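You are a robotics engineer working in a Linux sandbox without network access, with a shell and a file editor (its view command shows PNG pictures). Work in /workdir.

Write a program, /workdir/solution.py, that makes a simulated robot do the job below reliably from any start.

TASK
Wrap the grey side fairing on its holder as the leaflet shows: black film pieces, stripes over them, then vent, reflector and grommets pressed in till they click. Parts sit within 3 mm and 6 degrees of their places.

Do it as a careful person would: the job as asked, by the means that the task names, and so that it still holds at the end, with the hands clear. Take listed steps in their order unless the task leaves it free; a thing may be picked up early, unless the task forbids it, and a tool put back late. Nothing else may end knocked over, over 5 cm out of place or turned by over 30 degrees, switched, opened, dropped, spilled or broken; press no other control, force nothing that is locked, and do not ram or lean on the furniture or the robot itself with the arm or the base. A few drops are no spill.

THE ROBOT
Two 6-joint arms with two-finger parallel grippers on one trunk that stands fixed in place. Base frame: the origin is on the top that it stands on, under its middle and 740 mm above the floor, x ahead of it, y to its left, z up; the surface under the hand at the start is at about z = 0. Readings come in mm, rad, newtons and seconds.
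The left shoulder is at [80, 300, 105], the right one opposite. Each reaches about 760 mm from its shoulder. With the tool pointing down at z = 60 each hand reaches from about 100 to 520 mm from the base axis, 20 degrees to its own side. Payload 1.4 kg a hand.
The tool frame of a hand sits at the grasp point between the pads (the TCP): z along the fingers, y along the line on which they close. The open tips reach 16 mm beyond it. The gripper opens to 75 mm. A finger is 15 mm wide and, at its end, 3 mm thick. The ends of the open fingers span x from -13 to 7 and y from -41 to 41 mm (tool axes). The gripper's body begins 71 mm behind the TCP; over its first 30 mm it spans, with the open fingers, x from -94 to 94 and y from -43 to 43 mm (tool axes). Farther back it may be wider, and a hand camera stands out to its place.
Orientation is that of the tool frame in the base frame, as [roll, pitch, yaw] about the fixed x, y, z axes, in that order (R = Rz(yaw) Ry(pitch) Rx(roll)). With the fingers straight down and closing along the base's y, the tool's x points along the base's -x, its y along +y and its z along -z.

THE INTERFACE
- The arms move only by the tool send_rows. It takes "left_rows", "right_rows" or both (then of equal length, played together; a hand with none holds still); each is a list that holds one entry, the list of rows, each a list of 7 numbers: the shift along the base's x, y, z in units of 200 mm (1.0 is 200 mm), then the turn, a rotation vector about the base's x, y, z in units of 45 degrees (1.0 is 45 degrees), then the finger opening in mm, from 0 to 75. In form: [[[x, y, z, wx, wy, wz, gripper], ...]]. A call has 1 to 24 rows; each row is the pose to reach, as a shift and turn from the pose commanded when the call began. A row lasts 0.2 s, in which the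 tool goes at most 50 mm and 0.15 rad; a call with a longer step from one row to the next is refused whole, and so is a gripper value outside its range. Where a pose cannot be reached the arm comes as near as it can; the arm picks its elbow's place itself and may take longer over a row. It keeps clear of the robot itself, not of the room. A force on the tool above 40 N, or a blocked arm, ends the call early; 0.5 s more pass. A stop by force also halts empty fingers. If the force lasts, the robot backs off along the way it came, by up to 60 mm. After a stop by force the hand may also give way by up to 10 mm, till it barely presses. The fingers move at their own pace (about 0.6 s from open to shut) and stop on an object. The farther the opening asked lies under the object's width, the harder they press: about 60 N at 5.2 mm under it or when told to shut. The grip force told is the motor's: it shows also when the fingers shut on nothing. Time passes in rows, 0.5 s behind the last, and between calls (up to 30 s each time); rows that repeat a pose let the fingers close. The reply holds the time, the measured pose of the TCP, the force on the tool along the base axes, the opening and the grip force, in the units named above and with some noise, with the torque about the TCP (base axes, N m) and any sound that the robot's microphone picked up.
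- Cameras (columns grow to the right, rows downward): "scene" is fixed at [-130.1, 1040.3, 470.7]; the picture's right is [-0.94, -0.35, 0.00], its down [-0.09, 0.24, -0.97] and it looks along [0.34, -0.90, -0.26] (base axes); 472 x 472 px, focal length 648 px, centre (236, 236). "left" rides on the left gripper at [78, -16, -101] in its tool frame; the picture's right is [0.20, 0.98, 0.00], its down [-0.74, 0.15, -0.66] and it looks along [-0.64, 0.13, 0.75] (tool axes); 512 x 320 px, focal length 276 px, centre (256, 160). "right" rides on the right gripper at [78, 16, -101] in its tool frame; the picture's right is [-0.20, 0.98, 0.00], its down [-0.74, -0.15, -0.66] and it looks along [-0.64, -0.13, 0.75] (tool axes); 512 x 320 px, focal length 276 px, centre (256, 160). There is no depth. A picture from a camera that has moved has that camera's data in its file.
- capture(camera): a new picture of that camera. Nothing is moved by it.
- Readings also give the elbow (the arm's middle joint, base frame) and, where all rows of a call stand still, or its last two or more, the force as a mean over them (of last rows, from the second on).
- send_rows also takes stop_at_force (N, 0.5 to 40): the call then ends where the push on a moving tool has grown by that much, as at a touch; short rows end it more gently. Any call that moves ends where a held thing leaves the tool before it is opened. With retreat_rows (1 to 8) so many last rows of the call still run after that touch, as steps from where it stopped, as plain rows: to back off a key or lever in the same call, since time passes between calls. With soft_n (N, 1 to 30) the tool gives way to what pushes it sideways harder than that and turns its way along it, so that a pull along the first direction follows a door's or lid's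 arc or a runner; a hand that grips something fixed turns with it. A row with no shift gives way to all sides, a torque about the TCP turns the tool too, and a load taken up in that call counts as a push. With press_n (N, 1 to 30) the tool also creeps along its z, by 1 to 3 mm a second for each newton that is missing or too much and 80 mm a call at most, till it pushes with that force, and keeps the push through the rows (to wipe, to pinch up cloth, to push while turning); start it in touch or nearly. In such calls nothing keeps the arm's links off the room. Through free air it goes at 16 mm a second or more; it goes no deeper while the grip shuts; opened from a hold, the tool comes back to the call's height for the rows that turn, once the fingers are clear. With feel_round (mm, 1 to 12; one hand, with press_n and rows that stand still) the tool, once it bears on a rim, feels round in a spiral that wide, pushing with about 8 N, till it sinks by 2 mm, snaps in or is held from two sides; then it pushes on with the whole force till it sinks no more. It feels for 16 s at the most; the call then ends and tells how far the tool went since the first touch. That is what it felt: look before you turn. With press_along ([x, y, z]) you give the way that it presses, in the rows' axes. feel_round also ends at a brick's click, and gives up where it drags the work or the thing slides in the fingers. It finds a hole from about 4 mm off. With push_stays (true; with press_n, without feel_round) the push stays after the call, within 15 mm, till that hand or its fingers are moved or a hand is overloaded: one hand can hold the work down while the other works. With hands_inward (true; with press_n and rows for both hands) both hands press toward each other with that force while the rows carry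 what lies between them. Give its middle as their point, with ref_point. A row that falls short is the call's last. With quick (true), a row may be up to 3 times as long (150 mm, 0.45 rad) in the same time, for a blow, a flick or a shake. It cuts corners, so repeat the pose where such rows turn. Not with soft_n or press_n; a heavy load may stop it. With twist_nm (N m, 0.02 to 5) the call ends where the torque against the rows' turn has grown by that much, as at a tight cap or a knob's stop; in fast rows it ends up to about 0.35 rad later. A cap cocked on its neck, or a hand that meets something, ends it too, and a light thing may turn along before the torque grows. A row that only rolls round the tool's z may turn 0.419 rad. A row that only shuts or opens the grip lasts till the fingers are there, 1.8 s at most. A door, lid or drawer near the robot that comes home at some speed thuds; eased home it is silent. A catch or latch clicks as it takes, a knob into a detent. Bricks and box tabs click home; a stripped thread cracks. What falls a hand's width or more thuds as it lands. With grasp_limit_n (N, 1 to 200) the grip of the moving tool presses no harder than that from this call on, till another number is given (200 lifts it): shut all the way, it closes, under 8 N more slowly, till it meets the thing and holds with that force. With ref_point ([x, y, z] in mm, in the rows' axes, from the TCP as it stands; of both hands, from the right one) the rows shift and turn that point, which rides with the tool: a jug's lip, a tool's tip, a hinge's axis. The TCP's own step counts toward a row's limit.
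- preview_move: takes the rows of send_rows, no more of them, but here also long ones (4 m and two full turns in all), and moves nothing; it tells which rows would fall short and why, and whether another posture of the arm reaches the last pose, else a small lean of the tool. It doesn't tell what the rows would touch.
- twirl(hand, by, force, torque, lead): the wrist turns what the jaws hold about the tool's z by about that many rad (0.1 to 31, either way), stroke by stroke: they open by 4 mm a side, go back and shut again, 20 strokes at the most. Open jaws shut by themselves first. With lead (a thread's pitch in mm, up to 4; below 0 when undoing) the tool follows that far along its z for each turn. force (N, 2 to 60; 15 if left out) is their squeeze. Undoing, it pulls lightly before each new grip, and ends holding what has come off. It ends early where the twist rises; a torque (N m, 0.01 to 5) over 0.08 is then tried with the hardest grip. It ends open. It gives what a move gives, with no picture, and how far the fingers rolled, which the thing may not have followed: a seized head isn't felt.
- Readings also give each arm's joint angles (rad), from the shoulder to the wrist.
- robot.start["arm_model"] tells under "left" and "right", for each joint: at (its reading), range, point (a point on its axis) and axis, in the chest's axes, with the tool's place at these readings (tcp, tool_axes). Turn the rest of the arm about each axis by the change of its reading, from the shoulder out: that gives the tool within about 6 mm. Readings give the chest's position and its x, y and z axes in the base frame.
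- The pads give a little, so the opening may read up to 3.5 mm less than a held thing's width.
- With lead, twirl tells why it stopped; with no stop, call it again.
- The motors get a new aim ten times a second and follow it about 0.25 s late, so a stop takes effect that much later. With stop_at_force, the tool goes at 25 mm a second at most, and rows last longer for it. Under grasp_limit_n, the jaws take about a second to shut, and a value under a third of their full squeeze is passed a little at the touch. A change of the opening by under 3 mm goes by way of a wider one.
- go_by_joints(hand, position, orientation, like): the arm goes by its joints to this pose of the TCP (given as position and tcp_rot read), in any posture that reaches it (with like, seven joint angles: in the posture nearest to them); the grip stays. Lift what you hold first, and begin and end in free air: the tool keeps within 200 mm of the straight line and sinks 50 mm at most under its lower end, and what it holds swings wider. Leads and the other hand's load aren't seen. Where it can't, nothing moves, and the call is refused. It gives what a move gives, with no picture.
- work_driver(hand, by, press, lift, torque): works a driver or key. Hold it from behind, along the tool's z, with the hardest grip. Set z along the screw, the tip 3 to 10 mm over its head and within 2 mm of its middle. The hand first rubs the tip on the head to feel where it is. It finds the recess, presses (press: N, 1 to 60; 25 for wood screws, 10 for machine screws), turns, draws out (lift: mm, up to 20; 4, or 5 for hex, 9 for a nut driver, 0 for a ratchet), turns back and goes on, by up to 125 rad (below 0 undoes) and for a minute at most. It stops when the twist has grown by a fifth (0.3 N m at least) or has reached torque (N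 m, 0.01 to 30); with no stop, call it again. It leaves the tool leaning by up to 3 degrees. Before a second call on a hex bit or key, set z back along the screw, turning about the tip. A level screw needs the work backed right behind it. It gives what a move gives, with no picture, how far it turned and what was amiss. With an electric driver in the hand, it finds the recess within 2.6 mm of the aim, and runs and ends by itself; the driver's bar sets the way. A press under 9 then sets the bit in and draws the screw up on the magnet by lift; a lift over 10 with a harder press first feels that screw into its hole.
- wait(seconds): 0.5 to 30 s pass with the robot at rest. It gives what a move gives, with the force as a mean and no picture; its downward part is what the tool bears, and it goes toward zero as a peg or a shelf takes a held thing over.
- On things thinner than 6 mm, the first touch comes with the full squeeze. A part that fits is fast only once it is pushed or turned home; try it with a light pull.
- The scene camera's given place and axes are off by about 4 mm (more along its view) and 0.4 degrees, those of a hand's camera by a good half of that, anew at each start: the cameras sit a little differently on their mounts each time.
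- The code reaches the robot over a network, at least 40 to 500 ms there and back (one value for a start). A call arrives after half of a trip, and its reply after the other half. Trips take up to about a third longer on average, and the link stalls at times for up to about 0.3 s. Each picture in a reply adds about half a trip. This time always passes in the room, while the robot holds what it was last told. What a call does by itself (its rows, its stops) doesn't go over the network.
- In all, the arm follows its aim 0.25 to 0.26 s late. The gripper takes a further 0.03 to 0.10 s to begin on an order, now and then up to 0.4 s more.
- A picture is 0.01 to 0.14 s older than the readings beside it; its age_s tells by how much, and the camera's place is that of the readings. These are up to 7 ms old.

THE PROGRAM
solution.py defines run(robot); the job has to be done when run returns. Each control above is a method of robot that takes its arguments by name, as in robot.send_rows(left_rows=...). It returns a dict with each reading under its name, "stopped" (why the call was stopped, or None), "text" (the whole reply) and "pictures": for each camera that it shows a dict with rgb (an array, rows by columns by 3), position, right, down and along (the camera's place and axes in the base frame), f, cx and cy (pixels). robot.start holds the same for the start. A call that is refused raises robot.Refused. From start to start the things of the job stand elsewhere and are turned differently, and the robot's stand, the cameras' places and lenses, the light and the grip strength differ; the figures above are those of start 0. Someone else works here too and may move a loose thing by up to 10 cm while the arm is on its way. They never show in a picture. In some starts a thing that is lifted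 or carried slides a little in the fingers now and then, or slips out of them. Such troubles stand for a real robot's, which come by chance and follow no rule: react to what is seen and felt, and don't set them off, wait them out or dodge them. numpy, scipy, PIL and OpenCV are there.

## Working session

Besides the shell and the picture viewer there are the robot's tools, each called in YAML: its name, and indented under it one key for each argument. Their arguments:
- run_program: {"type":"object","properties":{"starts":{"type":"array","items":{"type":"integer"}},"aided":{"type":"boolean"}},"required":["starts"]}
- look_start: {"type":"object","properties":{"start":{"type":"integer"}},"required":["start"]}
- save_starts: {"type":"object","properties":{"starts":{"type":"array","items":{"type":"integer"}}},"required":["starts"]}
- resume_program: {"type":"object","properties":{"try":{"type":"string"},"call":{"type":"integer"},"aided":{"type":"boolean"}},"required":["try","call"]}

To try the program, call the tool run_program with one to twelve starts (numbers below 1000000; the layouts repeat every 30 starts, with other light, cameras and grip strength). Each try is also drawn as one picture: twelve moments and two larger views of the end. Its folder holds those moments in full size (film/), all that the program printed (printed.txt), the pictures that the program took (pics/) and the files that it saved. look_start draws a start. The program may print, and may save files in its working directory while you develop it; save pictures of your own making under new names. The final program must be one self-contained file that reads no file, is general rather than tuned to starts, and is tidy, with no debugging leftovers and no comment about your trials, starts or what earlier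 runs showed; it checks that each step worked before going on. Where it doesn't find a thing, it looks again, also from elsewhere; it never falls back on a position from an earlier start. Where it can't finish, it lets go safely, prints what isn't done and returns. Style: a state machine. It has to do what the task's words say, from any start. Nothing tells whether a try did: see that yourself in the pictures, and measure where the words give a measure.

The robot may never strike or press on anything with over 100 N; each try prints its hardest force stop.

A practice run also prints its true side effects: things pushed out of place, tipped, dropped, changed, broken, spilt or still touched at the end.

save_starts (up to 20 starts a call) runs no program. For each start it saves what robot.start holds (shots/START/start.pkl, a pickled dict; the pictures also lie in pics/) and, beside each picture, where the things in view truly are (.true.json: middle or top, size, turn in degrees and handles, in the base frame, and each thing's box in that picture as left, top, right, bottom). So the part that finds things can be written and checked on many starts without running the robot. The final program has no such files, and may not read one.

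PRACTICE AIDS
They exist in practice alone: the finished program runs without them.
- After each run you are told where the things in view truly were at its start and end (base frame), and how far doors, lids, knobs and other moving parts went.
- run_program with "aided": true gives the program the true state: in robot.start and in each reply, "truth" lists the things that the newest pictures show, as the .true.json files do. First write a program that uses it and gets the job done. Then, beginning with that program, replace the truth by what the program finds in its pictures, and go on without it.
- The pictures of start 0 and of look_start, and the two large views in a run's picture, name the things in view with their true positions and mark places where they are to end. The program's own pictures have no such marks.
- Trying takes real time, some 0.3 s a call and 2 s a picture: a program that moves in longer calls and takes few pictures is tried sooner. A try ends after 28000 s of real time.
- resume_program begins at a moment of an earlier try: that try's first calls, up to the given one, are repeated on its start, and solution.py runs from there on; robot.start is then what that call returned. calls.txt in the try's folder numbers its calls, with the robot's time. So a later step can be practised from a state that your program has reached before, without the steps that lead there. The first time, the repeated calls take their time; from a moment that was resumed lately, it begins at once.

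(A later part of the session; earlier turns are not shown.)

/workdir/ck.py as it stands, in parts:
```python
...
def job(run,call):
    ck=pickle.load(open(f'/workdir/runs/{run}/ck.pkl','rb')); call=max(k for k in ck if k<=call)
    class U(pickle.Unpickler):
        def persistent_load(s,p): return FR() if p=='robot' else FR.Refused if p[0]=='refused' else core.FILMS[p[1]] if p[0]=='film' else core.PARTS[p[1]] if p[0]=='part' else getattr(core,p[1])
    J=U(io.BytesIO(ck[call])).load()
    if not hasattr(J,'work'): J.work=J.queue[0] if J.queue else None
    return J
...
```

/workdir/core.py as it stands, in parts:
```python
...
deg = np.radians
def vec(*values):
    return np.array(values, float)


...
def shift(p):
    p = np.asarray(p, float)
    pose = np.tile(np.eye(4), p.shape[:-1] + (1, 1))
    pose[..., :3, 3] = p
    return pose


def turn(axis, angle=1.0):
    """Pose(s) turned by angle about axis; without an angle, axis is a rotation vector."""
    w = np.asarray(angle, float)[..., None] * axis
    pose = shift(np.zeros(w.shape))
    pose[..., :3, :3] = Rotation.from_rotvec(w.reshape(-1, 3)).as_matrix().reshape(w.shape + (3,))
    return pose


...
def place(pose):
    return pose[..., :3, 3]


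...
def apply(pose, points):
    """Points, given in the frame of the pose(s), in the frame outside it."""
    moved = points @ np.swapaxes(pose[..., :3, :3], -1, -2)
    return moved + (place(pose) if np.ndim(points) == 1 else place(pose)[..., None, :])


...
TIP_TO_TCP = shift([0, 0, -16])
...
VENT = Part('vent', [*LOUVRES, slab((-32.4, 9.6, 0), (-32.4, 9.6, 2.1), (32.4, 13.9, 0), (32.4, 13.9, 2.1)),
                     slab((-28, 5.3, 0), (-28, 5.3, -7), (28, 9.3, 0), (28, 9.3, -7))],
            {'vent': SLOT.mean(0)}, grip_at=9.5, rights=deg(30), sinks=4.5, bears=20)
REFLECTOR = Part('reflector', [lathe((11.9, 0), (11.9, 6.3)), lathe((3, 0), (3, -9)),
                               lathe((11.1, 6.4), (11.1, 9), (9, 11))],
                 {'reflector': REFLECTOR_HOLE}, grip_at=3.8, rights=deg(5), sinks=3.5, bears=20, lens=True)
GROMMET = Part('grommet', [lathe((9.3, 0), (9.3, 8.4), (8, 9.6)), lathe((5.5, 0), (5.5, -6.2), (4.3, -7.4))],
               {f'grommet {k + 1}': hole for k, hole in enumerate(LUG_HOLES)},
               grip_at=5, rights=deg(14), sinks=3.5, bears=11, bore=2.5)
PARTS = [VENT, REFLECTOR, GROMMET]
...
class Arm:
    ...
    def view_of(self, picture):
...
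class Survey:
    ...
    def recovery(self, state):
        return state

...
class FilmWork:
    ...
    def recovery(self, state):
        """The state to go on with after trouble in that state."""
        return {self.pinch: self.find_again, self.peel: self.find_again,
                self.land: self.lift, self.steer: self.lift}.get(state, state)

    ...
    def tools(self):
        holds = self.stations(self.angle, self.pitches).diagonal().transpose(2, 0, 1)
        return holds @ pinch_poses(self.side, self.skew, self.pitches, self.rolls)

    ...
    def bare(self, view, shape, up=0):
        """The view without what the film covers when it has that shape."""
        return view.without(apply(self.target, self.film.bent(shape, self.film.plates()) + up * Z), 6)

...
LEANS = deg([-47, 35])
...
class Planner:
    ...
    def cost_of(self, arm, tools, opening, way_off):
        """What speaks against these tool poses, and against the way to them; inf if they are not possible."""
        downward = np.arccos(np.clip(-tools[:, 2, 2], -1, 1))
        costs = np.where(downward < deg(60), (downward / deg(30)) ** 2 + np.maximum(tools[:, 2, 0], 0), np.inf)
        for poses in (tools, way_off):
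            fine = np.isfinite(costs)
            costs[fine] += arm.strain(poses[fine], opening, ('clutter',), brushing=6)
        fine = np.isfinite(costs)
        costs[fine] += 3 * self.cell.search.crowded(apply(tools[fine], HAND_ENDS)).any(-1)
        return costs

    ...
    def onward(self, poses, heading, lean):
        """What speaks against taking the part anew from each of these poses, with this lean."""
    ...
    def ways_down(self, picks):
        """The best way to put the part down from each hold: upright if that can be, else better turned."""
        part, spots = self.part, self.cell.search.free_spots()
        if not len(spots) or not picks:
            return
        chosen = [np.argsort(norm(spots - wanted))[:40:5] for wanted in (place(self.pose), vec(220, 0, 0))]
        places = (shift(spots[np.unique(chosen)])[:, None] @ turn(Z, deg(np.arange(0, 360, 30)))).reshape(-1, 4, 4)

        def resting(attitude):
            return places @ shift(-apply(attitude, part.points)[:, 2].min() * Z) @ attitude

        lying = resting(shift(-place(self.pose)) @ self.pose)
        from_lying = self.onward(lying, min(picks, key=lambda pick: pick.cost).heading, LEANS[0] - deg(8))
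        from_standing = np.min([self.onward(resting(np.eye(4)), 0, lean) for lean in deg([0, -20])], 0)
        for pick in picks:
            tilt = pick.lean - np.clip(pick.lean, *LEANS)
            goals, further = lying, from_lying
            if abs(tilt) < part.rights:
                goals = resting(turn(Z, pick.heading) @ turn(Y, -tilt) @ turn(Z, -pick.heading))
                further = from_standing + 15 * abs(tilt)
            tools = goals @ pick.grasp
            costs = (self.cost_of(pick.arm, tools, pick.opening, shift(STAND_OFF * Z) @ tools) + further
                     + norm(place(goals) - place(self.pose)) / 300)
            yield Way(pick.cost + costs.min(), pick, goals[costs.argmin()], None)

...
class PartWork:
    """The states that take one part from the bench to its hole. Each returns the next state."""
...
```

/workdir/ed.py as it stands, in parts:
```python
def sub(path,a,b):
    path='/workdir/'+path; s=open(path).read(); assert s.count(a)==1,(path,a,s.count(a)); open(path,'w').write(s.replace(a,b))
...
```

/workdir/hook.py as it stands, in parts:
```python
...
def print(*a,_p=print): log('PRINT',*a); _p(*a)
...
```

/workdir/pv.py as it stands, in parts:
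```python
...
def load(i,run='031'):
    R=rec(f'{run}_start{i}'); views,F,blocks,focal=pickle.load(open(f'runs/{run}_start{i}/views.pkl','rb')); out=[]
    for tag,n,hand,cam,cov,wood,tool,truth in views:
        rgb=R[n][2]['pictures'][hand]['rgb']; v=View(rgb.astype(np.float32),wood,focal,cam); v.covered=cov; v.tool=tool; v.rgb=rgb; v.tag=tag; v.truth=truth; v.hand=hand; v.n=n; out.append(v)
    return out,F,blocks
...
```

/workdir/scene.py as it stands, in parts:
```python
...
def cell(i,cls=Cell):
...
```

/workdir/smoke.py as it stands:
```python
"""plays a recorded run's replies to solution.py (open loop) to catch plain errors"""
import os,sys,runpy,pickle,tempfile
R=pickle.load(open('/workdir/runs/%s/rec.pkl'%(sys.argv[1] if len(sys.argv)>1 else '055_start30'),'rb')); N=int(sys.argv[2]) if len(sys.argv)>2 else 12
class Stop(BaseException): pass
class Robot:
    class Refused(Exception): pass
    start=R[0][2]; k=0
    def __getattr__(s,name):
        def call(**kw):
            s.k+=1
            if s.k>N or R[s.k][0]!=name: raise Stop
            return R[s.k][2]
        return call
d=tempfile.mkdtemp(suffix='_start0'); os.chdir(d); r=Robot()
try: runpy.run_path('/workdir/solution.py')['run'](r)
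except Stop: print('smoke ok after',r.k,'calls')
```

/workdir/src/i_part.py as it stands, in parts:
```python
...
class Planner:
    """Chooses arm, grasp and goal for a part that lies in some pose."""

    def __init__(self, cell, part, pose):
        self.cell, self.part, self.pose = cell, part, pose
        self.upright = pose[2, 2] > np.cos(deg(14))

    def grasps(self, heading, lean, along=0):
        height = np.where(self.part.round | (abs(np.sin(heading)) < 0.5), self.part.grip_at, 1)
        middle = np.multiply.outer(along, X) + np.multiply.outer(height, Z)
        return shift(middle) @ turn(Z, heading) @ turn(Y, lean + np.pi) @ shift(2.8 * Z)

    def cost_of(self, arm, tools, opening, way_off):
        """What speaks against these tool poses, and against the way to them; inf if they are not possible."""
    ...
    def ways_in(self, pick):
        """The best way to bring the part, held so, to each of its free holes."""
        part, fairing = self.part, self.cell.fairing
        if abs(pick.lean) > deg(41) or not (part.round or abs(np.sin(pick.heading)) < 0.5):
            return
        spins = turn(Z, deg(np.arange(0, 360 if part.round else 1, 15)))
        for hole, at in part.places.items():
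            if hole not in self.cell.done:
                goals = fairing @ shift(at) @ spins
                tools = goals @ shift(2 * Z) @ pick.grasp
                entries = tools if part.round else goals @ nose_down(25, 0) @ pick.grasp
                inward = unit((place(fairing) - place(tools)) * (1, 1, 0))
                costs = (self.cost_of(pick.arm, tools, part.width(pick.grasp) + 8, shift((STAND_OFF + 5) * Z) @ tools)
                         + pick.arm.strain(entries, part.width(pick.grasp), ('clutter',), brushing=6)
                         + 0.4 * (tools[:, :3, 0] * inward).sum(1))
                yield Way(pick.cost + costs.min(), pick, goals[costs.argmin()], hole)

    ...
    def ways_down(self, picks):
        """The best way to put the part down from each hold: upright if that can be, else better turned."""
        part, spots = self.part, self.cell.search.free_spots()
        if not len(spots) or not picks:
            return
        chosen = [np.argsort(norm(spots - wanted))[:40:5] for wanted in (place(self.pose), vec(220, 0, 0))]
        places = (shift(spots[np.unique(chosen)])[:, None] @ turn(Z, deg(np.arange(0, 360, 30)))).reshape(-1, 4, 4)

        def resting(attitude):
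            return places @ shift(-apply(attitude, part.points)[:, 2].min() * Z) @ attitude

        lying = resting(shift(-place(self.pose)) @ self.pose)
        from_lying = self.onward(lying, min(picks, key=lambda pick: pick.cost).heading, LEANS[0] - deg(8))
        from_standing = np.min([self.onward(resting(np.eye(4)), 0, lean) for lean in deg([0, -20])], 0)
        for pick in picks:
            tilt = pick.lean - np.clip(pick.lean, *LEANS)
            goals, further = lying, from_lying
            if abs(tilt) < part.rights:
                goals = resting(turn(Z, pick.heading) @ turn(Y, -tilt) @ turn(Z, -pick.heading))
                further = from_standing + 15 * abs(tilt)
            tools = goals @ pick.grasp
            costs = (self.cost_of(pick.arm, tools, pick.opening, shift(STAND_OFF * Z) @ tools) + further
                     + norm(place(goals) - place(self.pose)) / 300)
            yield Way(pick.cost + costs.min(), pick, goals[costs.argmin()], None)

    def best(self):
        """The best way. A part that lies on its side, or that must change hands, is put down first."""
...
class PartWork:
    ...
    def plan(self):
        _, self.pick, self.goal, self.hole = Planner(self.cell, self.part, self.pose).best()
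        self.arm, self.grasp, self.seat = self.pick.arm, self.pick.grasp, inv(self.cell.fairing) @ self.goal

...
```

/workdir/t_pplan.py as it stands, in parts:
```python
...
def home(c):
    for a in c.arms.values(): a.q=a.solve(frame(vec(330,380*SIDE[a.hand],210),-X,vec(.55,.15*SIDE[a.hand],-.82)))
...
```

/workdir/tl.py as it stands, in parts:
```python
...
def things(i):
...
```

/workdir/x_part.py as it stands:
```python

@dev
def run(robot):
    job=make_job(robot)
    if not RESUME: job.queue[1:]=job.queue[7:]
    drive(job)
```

```bash
cd /workdir && python3 - <<'E'
from ed import sub
sub('src/i_part.py',"""                         + 0.4 * (tools[:, :3, 0] * inward).sum(1))""","""                         + 0.4 * (tools[:, :3, 0] * inward).sum(1) + max(-pick.lean / deg(10) - 1, 0))""")
E
python3 build.py; cat > t_plie.py <<'E'
from t_pplan import *
def chain(c,part,pose):
    out=''
    for k in range(4):
        t=time.time()
        try: w=Planner(c,part,pose).best()
        except Trouble: return out+'FAIL'
        tilt=np.degrees(np.arccos(min(w.goal[2,2],1)))
        out+='%s c%.0f/%.0f l%.0f'%(w.pick.arm.hand[0],w.pick.cost,w.cost,np.degrees(w.pick.lean))
        if w.hole: return out+' IN'
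        out+=' t%.0f %s %.0fs> '%(tilt,place(w.goal)[:2].round().astype(int),time.time()-t)
        pose=w.goal if tilt>np.degrees(part.rights) else shift(place(w.goal)*(1,1,0)+part.depth*Z)@turn(Z,np.arctan2(w.goal[1,0],w.goal[0,0]))
    return out+'LOOP'
for i,part,p,tilt,hs in ((8,GROMMET,(286,-414),90,range(0,360,60)),(16,GROMMET,(237,-364),90,(30,150,270)),(1,GROMMET,(236,-230),90,(15,195)),(24,REFLECTOR,(426,-52),45,(180,)),(21,REFLECTOR,(409,-133),45,(213,)),(4,REFLECTOR,(281,158),45,(0,90,180,270)),(26,VENT,(433,-16),60,(90,270)),(26,VENT,(433,-16),113,(90,270))):
    c=cell(i); c.search.bare[:]=True; home(c)
    for h in hs:
        A=turn(Z,deg(h))@turn(Y if part.round else X,deg(tilt)); pose=shift(vec(*p,-apply(A,part.points)[:,2].min()))@A
        print(i,part.name,h,chain(c,part,pose),flush=True)
E
python3 t_plie.py
```

```text
8 grommet 0 r c0/28 l-95 t90 [ 290 -360] 2s> r c9/12 l40 IN
8 grommet 60 r c0/28 l90 t90 [ 290 -420] 3s> r c13/16 l40 IN
8 grommet 120 r c13/16 l40 IN
8 grommet 180 r c8/11 l40 IN
8 grommet 240 r c2/21 l-60 t13 [ 290 -420] 3s> r c0/-0 l0 IN
8 grommet 300 r c0/28 l-100 t90 [ 290 -360] 2s> r c9/12 l40 IN
16 grommet 30 r c0/28 l-90 t90 [ 230 -360] 3s> r c2/20 l-55 t8 [ 230 -360] 3s> r c0/-0 l0 IN
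16 grommet 150 r c0/28 l90 t90 [ 230 -360] 2s> r c2/20 l-55 t8 [ 230 -360] 2s> r c0/-0 l0 IN
16 grommet 270 r c2/20 l-55 t8 [ 230 -360] 2s> r c0/-0 l0 IN
1 grommet 15 r c0/28 l-90 t90 [ 230 -240] 2s> r c2/20 l-55 t8 [ 230 -240] 3s> r c0/-0 l0 IN
1 grommet 195 r c0/28 l90 t90 [ 230 -240] 2s> r c2/20 l-55 t8 [ 230 -240] 3s> r c0/-0 l0 IN
24 reflector 180 r c4/9 l25 IN
21 reflector 213 FAIL
4 reflector 0 l c8/17 l30 IN
4 reflector 90 l c2/3 l5 IN
4 reflector 180 l c2/3 l5 IN
4 reflector 270 r c1/3 l10 IN
26 vent 90 l c0/23 l-70 t23 [170 -60] 1s> l c0/-0 l0 IN
26 vent 270 r c1/20 l30 t0 [ 270 -180] 1s> r c0/1 l-10 IN
26 vent 90 FAIL
26 vent 270 FAIL
```

```bash
cd /workdir && python3 - <<'E'
from ed import sub
sub('src/i_part.py',"downward < deg(60)","downward < deg(48.5)")
sub('src/i_part.py',"""        from_lying = self.onward(lying, min(picks, key=lambda pick: pick.cost).heading, LEANS[0] - deg(8))
""","""        heading = min(picks, key=lambda pick: pick.cost).heading
        from_lying = self.onward(lying, heading, LEANS[1] - np.arccos(min(self.pose[2, 2], 1)))
""")
sub('src/d_things.py',"rights=deg(30)","rights=deg(35)")
sub('t_plie.py',"(8,GROMMET,(286,-414),90,range(0,360,60)),(16,GROMMET,(237,-364),90,(30,150,270)),(1,GROMMET,(236,-230),90,(15,195)),(24,REFLECTOR,(426,-52),45,(180,)),(21,REFLECTOR,(409,-133),45,(213,)),(4,REFLECTOR,(281,158),45,(0,90,180,270)),(26,VENT,(433,-16),60,(90,270)),","(8,GROMMET,(286,-414),90,range(0,360,90)),(4,REFLECTOR,(281,158),45,(0,)),")
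E
python3 build.py; cat >> t_plie.py <<'E'
import ck,core
core.PartWork.insert=core.PartWork.take_out=core.PartWork.touch
for r,k in (('061_start21',211),('061_start24',125),('061_start1',272)):
    J=ck.job(r,k); w=J.work; w.pose[2,3]-=1; print(r,J.cell.search.bare.sum(),chain(J.cell,w.part,w.pose))
E
python3 t_plie.py; python3 -c "
import tl
print([t for t in tl.things(26) if 'vent' in t['name']])"
cat > t_fakepart.py <<'E'
from scene import *
import core
class Fake:
    class Refused(Exception): pass
    def __init__(s,i):
        s.start=pickle.load(open(f'/workdir/shots/{i}/start.pkl','rb')); s.r=dict(s.start); s.n=0; s.floor=None
    def send_rows(s,**k):
        h='left' if 'left_rows' in k else 'right'; row=np.array(k[h+'_rows'][0][-1]); a=s.cell.arms[h]; s.n+=1
        T=a.aim.copy(); T[:3,3]+=row[:3]*200; T[:3,:3]=Rotation.from_rotvec(row[3:6]*deg(45)).as_matrix()@T[:3,:3]
        r=dict(s.r); r[h+'_position']=T[:3,3]; r[h+'_tcp_rot']=Rotation.from_matrix(T[:3,:3]).as_euler('xyz'); r[h+'_opening']=max(row[6],17); r['stopped']=None; r['text']=''; s.r=r
        if s.floor: r[h+'_position'][2]=max(T[2,3],s.floor)
        return r
    def capture(s,camera): return s.start
core.locate_part=lambda v,p,g,s:(g,True)
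for i,k in ((2,0),(8,2)):
    r=Fake(i); c=cell(i); r.cell=c; c.search.bare[:]=True
    for a in c.arms.values(): a.robot=r; a.snap=lambda a=a:(lambda v:(setattr(v,'tool',a.tool),v)[1])(a.view_of(r.start['pictures'][a.hand]))
    part=PARTS[k]; t=[t for t in c.things if part.name in t['name']][0]; w=PartWork(c,part); w.pose=shift(t['centre'])@turn(Z,deg(t['yaw']))@shift(-part.middle); w.last_seen=place(w.pose)
    st=w.approach; n=0
    while st and st!=w.begin:
        print(st.__name__,r.n,end=' | '); r.floor=place(w.goal@shift(part.depth*Z)@w.grasp@TIP_TO_TCP)[2] if st==w.touch or (k==0 and st==w.slide) else None
        try: st=st()
        except Trouble as e: print(e); st=w.recovery(st)
    print()
E
python3 t_fakepart.py
```

```text
8 grommet 0 r c0/28 l-95 t90 [ 290 -360] 2s> r c2/20 l-55 t8 [ 290 -360] 3s> r c0/-0 l0 IN
8 grommet 90 r c2/20 l-55 t8 [ 290 -420] 3s> r c0/-0 l0 IN
8 grommet 180 r c2/21 l45 t10 [ 290 -420] 2s> r c0/-0 l0 IN
8 grommet 270 r c5/24 l-60 t13 [ 290 -420] 2s> r c0/-0 l0 IN
4 reflector 0 l c8/17 l30 IN
26 vent 90 l c0/30 l-130 t113 [ 270 -180] 1s> r c0/28 l110 t113 [ 270 -180] 2s> r c0/28 l110 t113 [ 270 -180] 2s> r c0/28 l110 t113 [ 270 -180] 2s> LOOP
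26 vent 270 r c0/29 l105 t113 [ 270 -180] 1s> r c0/28 l110 t113 [ 270 -180] 2s> r c0/28 l110 t113 [ 270 -180] 2s> r c0/28 l110 t113 [ 270 -180] 2s> LOOP
061_start21 245 r c6/9 l20 IN
061_start24 412 r c2/4 l10 IN
061_start1 379 r c0/29 l90 t93 [ 270 -140] 3s> r c2/23 l-60 t13 [190  40] 3s> l c0/0 l0 IN
[{'name': 'black vent grille', 'centre': [427.0, -18.0, 11.0], 'size': [65.0, 28.0, 19.0], 'yaw': -90.0, 'tilt': 59, 'foot_top_z': [-7.0, 30.0], 'box': [224, 257, 233, 266]}]
approach 0 | take 3 | bring 9 | touch 10 | slide 12 | touch 18 | slide 20 | touch 26 | the vent does not find its hole
put_back 26 | set_down 26 | look_again 31 | 
approach 0 | take 3 | bring 9 | touch 11 | probe 13 | push_home 14 | press 18 | check 38 | the grommet does not click
put_back 38 | set_down 38 | look_again 44 | 
```

```bash
cd /workdir && python3 - <<'E'
from ed import sub
sub('src/i_part.py','''    """Chooses arm, grasp and goal for a part that lies in some pose."""

    def __init__(self, cell, part, pose):
        self.cell, self.part, self.pose = cell, part, pose
''','''    """Chooses arm, grasp and goal for a part that lies in some pose, and has been put down so many times."""

    def __init__(self, cell, part, pose, relays=0):
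        self.cell, self.part, self.pose, self.relays = cell, part, pose, relays
''')
sub('src/i_part.py',"goals, further = lying, from_lying\n","goals, further = lying, from_lying + 4 * self.relays\n")
sub('src/i_part.py',"Planner(self.cell, self.part, self.pose).best()","Planner(self.cell, self.part, self.pose, self.relays).best()")
import tl
for i in range(30):
    print(i,[(t['name'].split()[-1][:4],t['tilt']) for t in tl.things(i) if t.get('tilt',0)>4 and any(n in t['name'] for n in ('vent','grommet','reflector'))],end=' ')
E
python3 build.py dev x_part.py && python3 smoke.py
```

```text
0 [] 1 [('grom', 90)] 2 [('grom', 93)] 3 [('grom', 5)] 4 [] 5 [] 6 [] 7 [] 8 [] 9 [] 10 [] 11 [] 12 [] 13 [] 14 [] 15 [] 16 [('grom', 92)] 17 [] 18 [('grom', 90)] 19 [] 20 [] 21 [] 22 [] 23 [] 24 [('refl', 44)] 25 [] 26 [('gril', 59)] 27 [('grom', 90)] 28 [] 29 [('grom', 93)] smoke ok after 13 calls
```

run_program:
  starts: [8,23,26,16,24,1,2,21,4,29,18,27]
  aided: true

```text
start 8: the program ran to its end; ended at 659 s after 330 calls; force stops 0; side effects: none; picture: runs/062_start8/film.png
truly, at the start (base frame, mm): long black film piece middle [435.0, -303.0, 70.0], turned 174.0 degrees; teal vinyl stripe middle [386.0, -456.0, 70.0], turned 174.0 degrees; tapered black film piece middle [458.0, 176.0, 70.0], turned 3.0 degrees; red vinyl stripe middle [412.0, 335.0, 70.0], turned 3.0 degrees; pointed black film piece middle [414.0, 258.0, 70.0], turned 3.0 degrees; short black film piece middle [375.0, -378.0, 70.0], turned 174.0 degrees; black vent grille middle [227.0, 146.0, 10.0], turned 43.0 degrees; orange reflector middle [538.0, 67.0, 10.0], turned 32.0 degrees; rubber grommet middle [263.0, -359.0, 18.0], turned 33.0 degrees; rubber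 grommet middle [273.0, -411.0, 13.0], turned -47.0 degrees; rubber grommet middle [556.0, -523.0, 9.0], turned 159.0 degrees; liner block middle [484.0, 255.0, 35.0], turned -87.0 degrees; orange felt squeegee middle [241.0, -377.0, 5.0], turned -98.0 degrees; stepped side panel middle [394.0, -570.0, 64.0], turned -90.0 degrees; slotted rack middle [385.0, -615.0, 9.0], turned -90.0 degrees; stepped side panel middle [394.0, -615.0, 64.0], turned -90.0 degrees
truly, at the end (base frame, mm): long black film piece middle [435.0, -303.0, 70.0], turned 174.0 degrees; teal vinyl stripe middle [386.0, -456.0, 70.0], turned 174.0 degrees; tapered black film piece middle [458.0, 176.0, 70.0], turned 3.0 degrees; pointed black film piece middle [414.0, 258.0, 70.0], turned 3.0 degrees; short black film piece middle [375.0, -378.0, 70.0], turned 174.0 degrees; black vent grille middle [320.0, -70.0, 45.0], turned -89.0 degrees; orange reflector middle [321.0, -119.0, 43.0], turned 123.0 degrees; rubber grommet middle [329.0, -214.0, 25.0], turned 124.0 degrees; rubber grommet middle [249.0, -39.0, 25.0], turned 74.0 degrees; rubber grommet middle [387.0, -120.0, 25.0], turned 158.0 degrees; liner block middle [451.0, -378.0, 35.0], turned -96.0 degrees; orange felt squeegee middle [239.0, -376.0, 5.0], turned -99.0 degrees; liner block middle [484.0, 255.0, 35.0], turned -87.0 degrees; stepped side panel middle [394.0, -570.0, 64.0], turned -90.0 degrees; stepped side panel middle [394.0, -615.0, 64.0], turned -90.0 degrees; slotted rack middle [385.0, -615.0, 9.0], turned -90.0 degrees
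Trouble: the reflector does not find its hole
The fairing is wrapped and fitted.

start 23: the program ran to its end; ended at 685 s after 329 calls; force stops 0; side effects: none; picture: runs/062_start23/film.png
truly, at the start (base frame, mm): long black film piece middle [434.0, -357.0, 70.0], turned 180.0 degrees; teal vinyl stripe middle [402.0, -514.0, 70.0], turned -180.0 degrees; tapered black film piece middle [329.0, 133.0, 70.0], turned -14.0 degrees; red vinyl stripe middle [332.0, 295.0, 70.0], turned -14.0 degrees; pointed black film piece middle [316.0, 218.0, 70.0], turned -14.0 degrees; short black film piece middle [380.0, -438.0, 70.0], turned -180.0 degrees; black vent grille middle [175.0, 14.0, 10.0], turned 165.0 degrees; orange reflector middle [536.0, -166.0, 10.0], turned 109.0 degrees; rubber grommet middle [256.0, -311.0, 9.0], turned 175.0 degrees; rubber grommet middle [484.0, -292.0, 9.0], turned 30.0 degrees; rubber grommet middle [429.0, -563.0, 9.0], turned -79.0 degrees; liner block middle [377.0, 197.0, 35.0], turned -104.0 degrees; orange felt squeegee middle [152.0, -404.0, 5.0], turned -109.0 degrees; stepped side panel middle [394.0, -620.0, 64.0], turned -90.0 degrees; slotted rack middle [385.0, -665.0, 9.0], turned -90.0 degrees; stepped side panel middle [394.0, -665.0, 64.0], turned -90.0 degrees
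truly, at the end (base frame, mm): long black film piece middle [434.0, -357.0, 70.0], turned 180.0 degrees; teal vinyl stripe middle [402.0, -514.0, 70.0], turned -180.0 degrees; tapered black film piece middle [329.0, 133.0, 70.0], turned -14.0 degrees; red vinyl stripe middle [332.0, 295.0, 70.0], turned -14.0 degrees; pointed black film piece middle [316.0, 218.0, 70.0], turned -14.0 degrees; short black film piece middle [380.0, -438.0, 70.0], turned -180.0 degrees; black vent grille middle [320.0, -120.0, 45.0], turned -90.0 degrees; orange reflector middle [320.0, -169.0, 43.0], turned -83.0 degrees; rubber grommet middle [249.0, -89.0, 25.0], turned -67.0 degrees; rubber grommet middle [328.0, -264.0, 25.0], turned -153.0 degrees; rubber grommet middle [429.0, -563.0, 9.0], turned -79.0 degrees; liner block middle [459.0, -430.0, 35.0], turned -90.0 degrees; liner block middle [377.0, 197.0, 35.0], turned -104.0 degrees; orange felt squeegee middle [152.0, -404.0, 5.0], turned -109.0 degrees; cross screwdriver middle [300.0, 578.0, 15.0], turned 0.0 degrees; stepped side panel middle [394.0, -620.0, 64.0], turned -90.0 degrees
Trouble: neither arm can take the grommet where it lies
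Trouble: neither arm can take the grommet where it lies
Trouble: neither arm can take the grommet where it lies
Trouble: neither arm can take the grommet where it lies
Trouble: neither arm can take the grommet where it lies
Amiss: the grommet is not done

start 26: the program ran to its end; ended at 247 s after 85 calls; force stops 0; side effects: none; picture: runs/062_start26/film.png
truly, at the start (base frame, mm): long black film piece middle [413.0, -241.0, 70.0], turned 177.0 degrees; teal vinyl stripe middle [372.0, -396.0, 70.0], turned 177.0 degrees; tapered black film piece middle [357.0, 302.0, 70.0], turned 21.0 degrees; red vinyl stripe middle [265.0, 439.0, 70.0], turned 21.0 degrees; pointed black film piece middle [293.0, 370.0, 70.0], turned 21.0 degrees; short black film piece middle [356.0, -319.0, 70.0], turned 177.0 degrees; black vent grille middle [427.0, -18.0, 11.0], turned -90.0 degrees; orange reflector middle [451.0, 227.0, 10.0], turned 77.0 degrees; rubber grommet middle [539.0, -127.0, 9.0], turned -23.0 degrees; rubber grommet middle [311.0, -189.0, 9.0], turned 166.0 degrees; rubber grommet middle [229.0, -302.0, 18.0], turned -47.0 degrees; liner block middle [434.0, -315.0, 35.0], turned -93.0 degrees; liner block middle [359.0, 386.0, 35.0], turned -69.0 degrees; stepped side panel middle [394.0, -470.0, 64.0], turned -90.0 degrees; stepped side panel middle [394.0, -515.0, 64.0], turned -90.0 degrees; orange felt squeegee middle [198.0, -274.0, 5.0], turned -73.0 degrees
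truly, at the end (base frame, mm): long black film piece middle [413.0, -241.0, 70.0], turned 177.0 degrees; teal vinyl stripe middle [372.0, -396.0, 70.0], turned 177.0 degrees; tapered black film piece middle [357.0, 302.0, 70.0], turned 21.0 degrees; red vinyl stripe middle [265.0, 439.0, 70.0], turned 21.0 degrees; pointed black film piece middle [293.0, 370.0, 70.0], turned 21.0 degrees; black vent grille middle [427.0, -18.0, 11.0], turned -90.0 degrees; orange reflector middle [451.0, 227.0, 10.0], turned 77.0 degrees; rubber grommet middle [539.0, -127.0, 9.0], turned -23.0 degrees; rubber grommet middle [229.0, -302.0, 18.0], turned -47.0 degrees; liner block middle [359.0, 386.0, 35.0], turned -69.0 degrees; stepped side panel middle [394.0, -470.0, 64.0], turned -90.0 degrees; liner block middle [434.0, -315.0, 35.0], turned -93.0 degrees; stepped side panel middle [394.0, -515.0, 64.0], turned -90.0 degrees; slotted rack middle [385.0, -515.0, 9.0], turned -90.0 degrees; teal header sign middle [385.0, -560.0, 40.0], turned 0.0 degrees; orange felt squeegee middle [198.0, -274.0, 5.0], turned -73.0 degrees
Trouble: neither arm can take the vent where it lies
Trouble: neither arm can take the vent where it lies
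Trouble: neither arm can take the vent where it lies
Trouble: neither arm can take the vent where it lies
Trouble: neither arm can take the vent where it lies
Amiss: the vent is not done; the reflector is not done; the grommet is not done; the grommet is not done; the grommet is not done

start 16: the program ran to its end; ended at 834 s after 373 calls; force stops 0; side effects: none; picture: runs/062_start16/film.png
truly, at the start (base frame, mm): long black film piece middle [436.0, -291.0, 70.0], turned -177.0 degrees; teal vinyl stripe middle [412.0, -450.0, 70.0], turned -177.0 degrees; tapered black film piece middle [415.0, 125.0, 70.0], turned 3.0 degrees; red vinyl stripe middle [368.0, 284.0, 70.0], turned 3.0 degrees; pointed black film piece middle [371.0, 207.0, 70.0], turned 3.0 degrees; short black film piece middle [386.0, -374.0, 70.0], turned -177.0 degrees; black vent grille middle [192.0, 175.0, 10.0], turned 84.0 degrees; orange reflector middle [528.0, -1.0, 10.0], turned 109.0 degrees; rubber grommet middle [248.0, 133.0, 9.0], turned -140.0 degrees; rubber grommet middle [252.0, -364.0, 10.0], turned 91.0 degrees; rubber grommet middle [321.0, -295.0, 9.0], turned -136.0 degrees; liner block middle [441.0, 204.0, 35.0], turned -87.0 degrees; liner block middle [465.0, -363.0, 35.0], turned -87.0 degrees; orange felt squeegee middle [210.0, -374.0, 5.0], turned -87.0 degrees; grey side fairing middle [318.0, -91.0, 27.0], turned -90.0 degrees; fittings board middle [475.0, -80.0, 8.0], turned -90.0 degrees
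truly, at the end (base frame, mm): long black film piece middle [436.0, -291.0, 70.0], turned -177.0 degrees; teal vinyl stripe middle [412.0, -450.0, 70.0], turned -177.0 degrees; tapered black film piece middle [412.0, 130.0, 70.0], turned 2.0 degrees; red vinyl stripe middle [369.0, 289.0, 70.0], turned 2.0 degrees; pointed black film piece middle [370.0, 211.0, 70.0], turned 2.0 degrees; short black film piece middle [386.0, -374.0, 70.0], turned -177.0 degrees; black vent grille middle [320.0, -70.0, 45.0], turned -91.0 degrees; orange reflector middle [320.0, -119.0, 43.0], turned -163.0 degrees; rubber grommet middle [249.0, -39.0, 25.0], turned 150.0 degrees; rubber grommet middle [386.0, -121.0, 25.0], turned -62.0 degrees; rubber grommet middle [328.0, -214.0, 25.0], turned 77.0 degrees; liner block middle [465.0, -363.0, 35.0], turned -87.0 degrees; orange felt squeegee middle [213.0, -375.0, 5.0], turned -86.0 degrees; stepped side panel middle [394.0, -570.0, 64.0], turned -90.0 degrees; liner block middle [440.0, 207.0, 35.0], turned -88.0 degrees; stepped side panel middle [394.0, -615.0, 64.0], turned -90.0 degrees
Trouble: the grommet sits askew in the fingers
The fairing is wrapped and fitted.

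start 24: the program ran to its end; ended at 434 s after 242 calls; force stops 0; side effects: none; picture: runs/062_start24/film.png
truly, at the start (base frame, mm): long black film piece middle [414.0, -374.0, 70.0], turned -177.0 degrees; teal vinyl stripe middle [390.0, -533.0, 70.0], turned -177.0 degrees; tapered black film piece middle [427.0, 114.0, 70.0], turned -5.0 degrees; red vinyl stripe middle [403.0, 274.0, 70.0], turned -5.0 degrees; pointed black film piece middle [397.0, 197.0, 70.0], turned -5.0 degrees; short black film piece middle [365.0, -458.0, 70.0], turned -177.0 degrees; black vent grille middle [284.0, 83.0, 10.0], turned -147.0 degrees; orange reflector middle [438.0, -51.0, 9.0], turned 132.0 degrees; rubber grommet middle [427.0, -126.0, 9.0], turned 167.0 degrees; rubber grommet middle [536.0, -186.0, 9.0], turned 43.0 degrees; liner block middle [464.0, 185.0, 35.0], turned -95.0 degrees; liner block middle [443.0, -447.0, 35.0], turned -87.0 degrees; grey side fairing middle [318.0, -141.0, 27.0], turned -90.0 degrees; fittings board middle [475.0, -130.0, 8.0], turned -90.0 degrees; orange felt squeegee middle [166.0, -418.0, 5.0], turned -108.0 degrees; side fairing leaflet middle [669.0, -130.0, 133.0], turned -90.0 degrees
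truly, at the end (base frame, mm): long black film piece middle [414.0, -374.0, 70.0], turned -177.0 degrees; teal vinyl stripe middle [390.0, -533.0, 70.0], turned -177.0 degrees; tapered black film piece middle [427.0, 114.0, 70.0], turned -5.0 degrees; pointed black film piece middle [397.0, 197.0, 70.0], turned -5.0 degrees; short black film piece middle [365.0, -458.0, 70.0], turned -177.0 degrees; black vent grille middle [320.0, -120.0, 45.0], turned -91.0 degrees; orange reflector middle [320.0, -169.0, 43.0], turned 77.0 degrees; rubber grommet middle [328.0, -264.0, 25.0], turned 23.0 degrees; rubber grommet middle [386.0, -171.0, 25.0], turned 31.0 degrees; liner block middle [443.0, -447.0, 35.0], turned -87.0 degrees; orange felt squeegee middle [166.0, -418.0, 5.0], turned -108.0 degrees; cross screwdriver middle [300.0, 578.0, 15.0], turned 0.0 degrees; liner block middle [464.0, 185.0, 35.0], turned -95.0 degrees; stepped side panel middle [394.0, -620.0, 64.0], turned -90.0 degrees; grey side fairing middle [318.0, -142.0, 27.0], turned -90.0 degrees; stepped side panel middle [394.0, -665.0, 64.0], turned -90.0 degrees
The fairing is wrapped and fitted.

start 1: the program ran to its end; ended at 645 s after 361 calls; force stops 0; side effects: none; picture: runs/062_start1/film.png
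truly, at the start (base frame, mm): long black film piece middle [424.0, -187.0, 70.0], turned -177.0 degrees; teal vinyl stripe middle [401.0, -346.0, 70.0], turned -177.0 degrees; tapered black film piece middle [387.0, 330.0, 70.0], turned -18.0 degrees; red vinyl stripe middle [400.0, 491.0, 70.0], turned -18.0 degrees; pointed black film piece middle [380.0, 416.0, 70.0], turned -18.0 degrees; short black film piece middle [375.0, -270.0, 70.0], turned -177.0 degrees; black vent grille middle [536.0, 139.0, 10.0], turned 104.0 degrees; rubber grommet middle [329.0, -137.0, 9.0], turned -169.0 degrees; rubber grommet middle [237.0, -228.0, 13.0], turned 106.0 degrees; rubber grommet middle [536.0, -78.0, 9.0], turned -60.0 degrees; liner block middle [453.0, -259.0, 35.0], turned -87.0 degrees; liner block middle [439.0, 390.0, 35.0], turned -108.0 degrees; stepped side panel middle [394.0, -420.0, 64.0], turned -90.0 degrees; stepped side panel middle [394.0, -465.0, 64.0], turned -90.0 degrees; orange felt squeegee middle [244.0, -243.0, 5.0], turned -82.0 degrees; slotted rack middle [385.0, -465.0, 9.0], turned -90.0 degrees
truly, at the end (base frame, mm): long black film piece middle [424.0, -187.0, 70.0], turned -177.0 degrees; teal vinyl stripe middle [401.0, -346.0, 70.0], turned -177.0 degrees; tapered black film piece middle [387.0, 330.0, 70.0], turned -18.0 degrees; red vinyl stripe middle [400.0, 491.0, 70.0], turned -18.0 degrees; pointed black film piece middle [380.0, 416.0, 70.0], turned -18.0 degrees; short black film piece middle [375.0, -270.0, 70.0], turned -177.0 degrees; orange reflector middle [319.0, 32.0, 43.0], turned 43.0 degrees; rubber grommet middle [328.0, -63.0, 25.0], turned 146.0 degrees; rubber grommet middle [154.0, -108.0,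 9.0], turned -54.0 degrees; rubber grommet middle [248.0, 112.0, 25.0], turned -137.0 degrees; stepped side panel middle [394.0, -420.0, 64.0], turned -90.0 degrees; stepped side panel middle [394.0, -465.0, 64.0], turned -90.0 degrees; liner block middle [439.0, 390.0, 35.0], turned -108.0 degrees; teal header sign middle [385.0, -510.0, 40.0], turned 0.0 degrees; slotted rack middle [385.0, -465.0, 9.0], turned -90.0 degrees; liner block middle [453.0, -259.0, 35.0], turned -87.0 degrees
Trouble: the grommet is not in the fingers
Trouble: the grommet is not in the fingers
Trouble: the grommet is not in the fingers
Trouble: the grommet is not in the fingers
Trouble: the grommet is not in the fingers
Amiss: the grommet is not done

start 2: the program ran to its end; ended at 981 s after 459 calls; force stops 1, the hardest at 40 N; side effects: none; picture: runs/062_start2/film.png
truly, at the start (base frame, mm): long black film piece middle [422.0, -303.0, 70.0], turned -175.0 degrees; teal vinyl stripe middle [404.0, -462.0, 70.0], turned -175.0 degrees; tapered black film piece middle [398.0, 190.0, 70.0], turned -6.0 degrees; red vinyl stripe middle [376.0, 351.0, 70.0], turned -6.0 degrees; pointed black film piece middle [369.0, 273.0, 70.0], turned -6.0 degrees; short black film piece middle [375.0, -387.0, 70.0], turned -175.0 degrees; black vent grille middle [538.0, 74.0, 10.0], turned -102.0 degrees; orange reflector middle [259.0, 201.0, 10.0], turned 34.0 degrees; rubber grommet middle [526.0, -210.0, 9.0], turned -131.0 degrees; rubber grommet middle [391.0, -213.0, 9.0], turned 34.0 degrees; rubber grommet middle [300.0, -295.0, 9.0], turned -106.0 degrees; liner block middle [435.0, 260.0, 35.0], turned -96.0 degrees; liner block middle [454.0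, -374.0, 35.0], turned -85.0 degrees; orange felt squeegee middle [253.0, -298.0, 5.0], turned -106.0 degrees; stepped side panel middle [394.0, -520.0, 64.0], turned -90.0 degrees; grey side fairing middle [318.0, -41.0, 27.0], turned -90.0 degrees
truly, at the end (base frame, mm): long black film piece middle [426.0, -402.0, 71.0], turned -173.0 degrees; teal vinyl stripe middle [425.0, -491.0, 70.0], turned -168.0 degrees; tapered black film piece middle [398.0, 190.0, 70.0], turned -6.0 degrees; red vinyl stripe middle [376.0, 351.0, 70.0], turned -6.0 degrees; pointed black film piece middle [369.0, 273.0, 70.0], turned -6.0 degrees; short black film piece middle [387.0, -422.0, 70.0], turned -166.0 degrees; black vent grille middle [320.0, -19.0, 45.0], turned -90.0 degrees; orange reflector middle [288.0, 290.0, 10.0], turned -66.0 degrees; rubber grommet middle [216.0, 212.0, 9.0], turned -144.0 degrees; rubber grommet middle [220.0, -385.0, 9.0], turned 179.0 degrees; rubber grommet middle [300.0, -295.0, 9.0], turned -106.0 degrees; orange felt squeegee middle [253.0, -298.0, 5.0], turned -106.0 degrees; liner block middle [463.0, -397.0, 35.0], turned -78.0 degrees; liner block middle [435.0, 260.0, 35.0], turned -96.0 degrees; stepped side panel middle [396.0, -527.0, 64.0], turned -91.0 degrees; stepped side panel middle [395.0, -572.0, 64.0], turned -92.0 degrees
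Trouble: neither arm can take the reflector where it lies
Trouble: the reflector is not in the fingers
Trouble: the reflector cannot be brought to its hole
Amiss: the reflector is not done; the grommet is not done; the grommet is not done; the grommet is not done

start 21: the program ran to its end; ended at 680 s after 302 calls; force stops 0; side effects: none; picture: runs/062_start21/film.png
truly, at the start (base frame, mm): long black film piece middle [426.0, -327.0, 70.0], turned -177.0 degrees; teal vinyl stripe middle [401.0, -485.0, 70.0], turned -177.0 degrees; tapered black film piece middle [406.0, 197.0, 70.0], turned 32.0 degrees; red vinyl stripe middle [292.0, 314.0, 70.0], turned 32.0 degrees; pointed black film piece middle [333.0, 252.0, 70.0], turned 32.0 degrees; short black film piece middle [376.0, -410.0, 70.0], turned -177.0 degrees; black vent grille middle [475.0, 15.0, 19.0], turned -90.0 degrees; orange reflector middle [435.0, -135.0, 10.0], turned 35.0 degrees; rubber grommet middle [540.0, -255.0, 9.0], turned 16.0 degrees; rubber grommet middle [218.0, -362.0, 18.0], turned -104.0 degrees; rubber grommet middle [536.0, -126.0, 9.0], turned -61.0 degrees; liner block middle [394.0, 279.0, 35.0], turned -58.0 degrees; orange felt squeegee middle [183.0, -357.0, 5.0], turned -52.0 degrees; stepped side panel middle [394.0, -570.0, 64.0], turned -90.0 degrees; slotted rack middle [385.0, -615.0, 9.0], turned -90.0 degrees; stepped side panel middle [394.0, -615.0, 64.0], turned -90.0 degrees
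truly, at the end (base frame, mm): long black film piece middle [426.0, -327.0, 70.0], turned -177.0 degrees; teal vinyl stripe middle [401.0, -485.0, 70.0], turned -177.0 degrees; tapered black film piece middle [406.0, 197.0, 70.0], turned 32.0 degrees; red vinyl stripe middle [292.0, 314.0, 70.0], turned 32.0 degrees; pointed black film piece middle [333.0, 252.0, 70.0], turned 32.0 degrees; short black film piece middle [376.0, -410.0, 70.0], turned -177.0 degrees; black vent grille middle [319.0, -69.0, 45.0], turned -90.0 degrees; orange reflector middle [319.0, -118.0, 43.0], turned 124.0 degrees; rubber grommet middle [248.0, -38.0, 25.0], turned -107.0 degrees; rubber grommet middle [385.0, -121.0, 25.0], turned 36.0 degrees; rubber grommet middle [327.0, -213.0, 25.0], turned 110.0 degrees; liner block middle [394.0, 279.0, 35.0], turned -58.0 degrees; liner block middle [454.0, -399.0, 35.0], turned -87.0 degrees; stepped side panel middle [394.0, -570.0, 64.0], turned -90.0 degrees; orange felt squeegee middle [184.0, -358.0, 5.0], turned -52.0 degrees; stepped side panel middle [394.0, -615.0, 64.0], turned -90.0 degrees
The fairing is wrapped and fitted.

start 4: the program ran to its end; ended at 994 s after 494 calls; force stops 0; side effects: none; picture: runs/062_start4/film.png
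truly, at the start (base frame, mm): long black film piece middle [419.0, -259.0, 70.0], turned 179.0 degrees; teal vinyl stripe middle [383.0, -415.0, 70.0], turned 179.0 degrees; tapered black film piece middle [434.0, 168.0, 70.0], turned 4.0 degrees; red vinyl stripe middle [386.0, 326.0, 70.0], turned 4.0 degrees; pointed black film piece middle [390.0, 249.0, 70.0], turned 4.0 degrees; short black film piece middle [364.0, -339.0, 70.0], turned 179.0 degrees; black vent grille middle [468.0, 62.0, 19.0], turned -89.0 degrees; rubber grommet middle [543.0, -60.0, 9.0], turned 51.0 degrees; rubber grommet middle [537.0, -147.0, 9.0], turned 32.0 degrees; rubber grommet middle [276.0, -319.0, 18.0], turned 100.0 degrees; liner block middle [442.0, -333.0, 35.0], turned -91.0 degrees; liner block middle [460.0, 247.0, 35.0], turned -86.0 degrees; orange felt squeegee middle [261.0, -295.0, 5.0], turned -92.0 degrees; stepped side panel middle [394.0, -520.0, 64.0], turned -90.0 degrees; stepped side panel middle [394.0, -565.0, 64.0], turned -90.0 degrees; grey side fairing middle [318.0, -41.0, 27.0], turned -90.0 degrees
truly, at the end (base frame, mm): long black film piece middle [419.0, -259.0, 70.0], turned 179.0 degrees; teal vinyl stripe middle [383.0, -415.0, 70.0], turned 179.0 degrees; tapered black film piece middle [434.0, 167.0, 70.0], turned 4.0 degrees; red vinyl stripe middle [386.0, 325.0, 70.0], turned 4.0 degrees; pointed black film piece middle [390.0, 249.0, 70.0], turned 4.0 degrees; short black film piece middle [364.0, -339.0, 70.0], turned 179.0 degrees; black vent grille middle [319.0, -19.0, 45.0], turned -91.0 degrees; orange reflector middle [319.0, -68.0, 43.0], turned 98.0 degrees; rubber grommet middle [249.0, 12.0, 25.0], turned -170.0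 degrees; rubber grommet middle [385.0, -70.0, 25.0], turned -143.0 degrees; rubber grommet middle [327.0, -163.0, 25.0], turned -52.0 degrees; liner block middle [442.0, -333.0, 35.0], turned -91.0 degrees; orange felt squeegee middle [260.0, -295.0, 5.0], turned -92.0 degrees; stepped side panel middle [394.0, -520.0, 64.0], turned -90.0 degrees; stepped side panel middle [394.0, -565.0, 64.0], turned -90.0 degrees; liner block middle [460.0, 246.0, 35.0], turned -86.0 degrees
Trouble: the reflector does not find its hole
Trouble: the grommet does not find its hole
Trouble: the grommet does not find its hole
The fairing is wrapped and fitted.

start 29: the program ran to its end; ended at 283 s after 144 calls; force stops 0; side effects: none; picture: runs/062_start29/film.png
truly, at the start (base frame, mm): long black film piece middle [411.0, -358.0, 70.0], turned -169.0 degrees; teal vinyl stripe middle [410.0, -518.0, 70.0], turned -169.0 degrees; tapered black film piece middle [438.0, 98.0, 70.0], turned 6.0 degrees; red vinyl stripe middle [384.0, 255.0, 70.0], turned 6.0 degrees; pointed black film piece middle [391.0, 179.0, 70.0], turned 6.0 degrees; short black film piece middle [374.0, -446.0, 70.0], turned -169.0 degrees; black vent grille middle [212.0, 135.0, 10.0], turned 22.0 degrees; orange reflector middle [315.0, -386.0, 10.0], turned 59.0 degrees; rubber grommet middle [536.0, -190.0, 9.0], turned 109.0 degrees; rubber grommet middle [200.0, -385.0, 9.0], turned 105.0 degrees; rubber grommet middle [531.0, -86.0, 9.0], turned 64.0 degrees; liner block middle [461.0, 178.0, 35.0], turned -84.0 degrees; orange felt squeegee middle [156.0, -390.0, 5.0], turned -82.0 degrees; stepped side panel middle [394.0, -620.0, 64.0], turned -90.0 degrees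; liner block middle [450.0, -425.0, 35.0], turned -79.0 degrees; slotted rack middle [385.0, -665.0, 9.0], turned -90.0 degrees
truly, at the end (base frame, mm): long black film piece middle [411.0, -357.0, 70.0], turned -170.0 degrees; teal vinyl stripe middle [409.0, -517.0, 70.0], turned -170.0 degrees; tapered black film piece middle [438.0, 98.0, 70.0], turned 6.0 degrees; red vinyl stripe middle [384.0, 255.0, 70.0], turned 6.0 degrees; pointed black film piece middle [391.0, 179.0, 70.0], turned 6.0 degrees; short black film piece middle [374.0, -444.0, 70.0], turned -170.0 degrees; black vent grille middle [321.0, -120.0, 45.0], turned -89.0 degrees; orange reflector middle [315.0, -386.0, 10.0], turned 59.0 degrees; rubber grommet middle [536.0, -190.0, 9.0], turned 109.0 degrees; rubber grommet middle [200.0, -385.0, 9.0], turned 105.0 degrees; rubber grommet middle [531.0, -86.0, 9.0], turned 64.0 degrees; liner block middle [450.0, -424.0, 35.0], turned -80.0 degrees; orange felt squeegee middle [156.0, -390.0, 5.0], turned -82.0 degrees; cross screwdriver middle [300.0, 578.0, 15.0], turned 0.0 degrees; liner block middle [461.0, 178.0, 35.0], turned -84.0 degrees; stepped side panel middle [394.0, -620.0, 64.0], turned -90.0 degrees
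Trouble: the reflector is no longer where it was
Trouble: the reflector is no longer where it was
Trouble: the reflector is no longer where it was
Trouble: the reflector is no longer where it was
Trouble: the reflector is no longer where it was
Amiss: the reflector is not done; the grommet is not done; the grommet is not done; the grommet is not done

start 18: the program ran to its end; ended at 683 s after 308 calls; force stops 0; side effects: none; picture: runs/062_start18/film.png
truly, at the start (base frame, mm): long black film piece middle [419.0, -296.0, 70.0], turned 174.0 degrees; teal vinyl stripe middle [370.0, -449.0, 70.0], turned 174.0 degrees; tapered black film piece middle [438.0, 168.0, 70.0], turned 11.0 degrees; red vinyl stripe middle [371.0, 319.0, 70.0], turned 11.0 degrees; pointed black film piece middle [385.0, 245.0, 70.0], turned 11.0 degrees; short black film piece middle [359.0, -372.0, 70.0], turned 174.0 degrees; black vent grille middle [223.0, 210.0, 10.0], turned 51.0 degrees; orange reflector middle [537.0, -11.0, 10.0], turned 139.0 degrees; rubber grommet middle [430.0, -25.0, 9.0], turned 89.0 degrees; rubber grommet middle [421.0, -230.0, 9.0], turned 24.0 degrees; liner block middle [454.0, 250.0, 35.0], turned -79.0 degrees; liner block middle [436.0, -371.0, 35.0], turned -96.0 degrees; orange felt squeegee middle [231.0, -269.0, 5.0], turned -112.0 degrees; stepped side panel middle [394.0, -520.0, 64.0], turned -90.0 degrees; stepped side panel middle [394.0, -565.0, 64.0], turned -90.0 degrees; grey side fairing middle [318.0, -41.0, 27.0], turned -90.0 degrees
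truly, at the end (base frame, mm): long black film piece middle [419.0, -296.0, 70.0], turned 174.0 degrees; teal vinyl stripe middle [370.0, -449.0, 70.0], turned 174.0 degrees; tapered black film piece middle [438.0, 168.0, 70.0], turned 11.0 degrees; red vinyl stripe middle [371.0, 319.0, 70.0], turned 11.0 degrees; pointed black film piece middle [385.0, 245.0, 70.0], turned 11.0 degrees; short black film piece middle [359.0, -372.0, 70.0], turned 174.0 degrees; black vent grille middle [320.0, -19.0, 45.0], turned -89.0 degrees; orange reflector middle [320.0, -68.0, 43.0], turned 20.0 degrees; rubber grommet middle [328.0, -163.0, 25.0], turned 52.0 degrees; rubber grommet middle [386.0, -70.0, 25.0], turned 96.0 degrees; liner block middle [436.0, -371.0, 35.0], turned -96.0 degrees; stepped side panel middle [394.0, -520.0, 64.0], turned -90.0 degrees; orange felt squeegee middle [231.0, -269.0, 5.0], turned -112.0 degrees; liner block middle [454.0, 250.0, 35.0], turned -79.0 degrees; stepped side panel middle [394.0, -565.0, 64.0], turned -90.0 degrees; slotted rack middle [385.0, -565.0, 9.0], turned -90.0 degrees
The fairing is wrapped and fitted.

start 27: the program ran to its end; ended at 425 s after 211 calls; force stops 0; side effects: wp grommet2 is still touched; picture: runs/062_start27/film.png
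truly, at the start (base frame, mm): long black film piece middle [445.0, -277.0, 70.0], turned 173.0 degrees; teal vinyl stripe middle [394.0, -429.0, 70.0], turned 173.0 degrees; tapered black film piece middle [383.0, 245.0, 70.0], turned 4.0 degrees; red vinyl stripe middle [334.0, 404.0, 70.0], turned 4.0 degrees; pointed black film piece middle [338.0, 327.0, 70.0], turned 4.0 degrees; short black film piece middle [384.0, -352.0, 70.0], turned 173.0 degrees; black vent grille middle [282.0, 165.0, 10.0], turned -47.0 degrees; rubber grommet middle [306.0, -434.0, 9.0], turned -167.0 degrees; rubber grommet middle [236.0, -359.0, 13.0], turned 56.0 degrees; liner block middle [408.0, 325.0, 35.0], turned -86.0 degrees; stepped side panel middle [394.0, -520.0, 64.0], turned -90.0 degrees; slotted rack middle [385.0, -565.0, 9.0], turned -90.0 degrees; stepped side panel middle [394.0, -565.0, 64.0], turned -90.0 degrees; orange felt squeegee middle [259.0, -330.0, 5.0], turned -124.0 degrees; teal header sign middle [385.0, -610.0, 40.0], turned 0.0 degrees; liner block middle [460.0, -353.0, 35.0], turned -97.0 degrees
truly, at the end (base frame, mm): long black film piece middle [445.0, -277.0, 70.0], turned 173.0 degrees; teal vinyl stripe middle [394.0, -429.0, 70.0], turned 173.0 degrees; tapered black film piece middle [383.0, 245.0, 70.0], turned 4.0 degrees; red vinyl stripe middle [334.0, 404.0, 70.0], turned 4.0 degrees; pointed black film piece middle [338.0, 327.0, 70.0], turned 4.0 degrees; short black film piece middle [384.0, -352.0, 70.0], turned 173.0 degrees; black vent grille middle [320.0, -19.0, 45.0], turned -90.0 degrees; rubber grommet middle [306.0, -434.0, 9.0], turned -167.0 degrees; rubber grommet middle [322.0, -382.0, 209.0], turned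 -114.0 degrees; liner block middle [408.0, 325.0, 35.0], turned -86.0 degrees; orange felt squeegee middle [258.0, -331.0, 5.0], turned -124.0 degrees; liner block middle [460.0, -353.0, 35.0], turned -97.0 degrees; stepped side panel middle [394.0, -520.0, 64.0], turned -90.0 degrees; stepped side panel middle [394.0, -565.0, 64.0], turned -90.0 degrees; slotted rack middle [385.0, -565.0, 9.0], turned -90.0 degrees; teal header sign middle [385.0, -610.0, 40.0], turned 0.0 degrees
Trouble: the right arm was stopped on its way
Trouble: the right arm was stopped on its way
Trouble: the right arm was stopped on its way
Trouble: the right arm was stopped on its way
Trouble: the right arm was stopped on its way
Amiss: the grommet is not done; the grommet is not done
```

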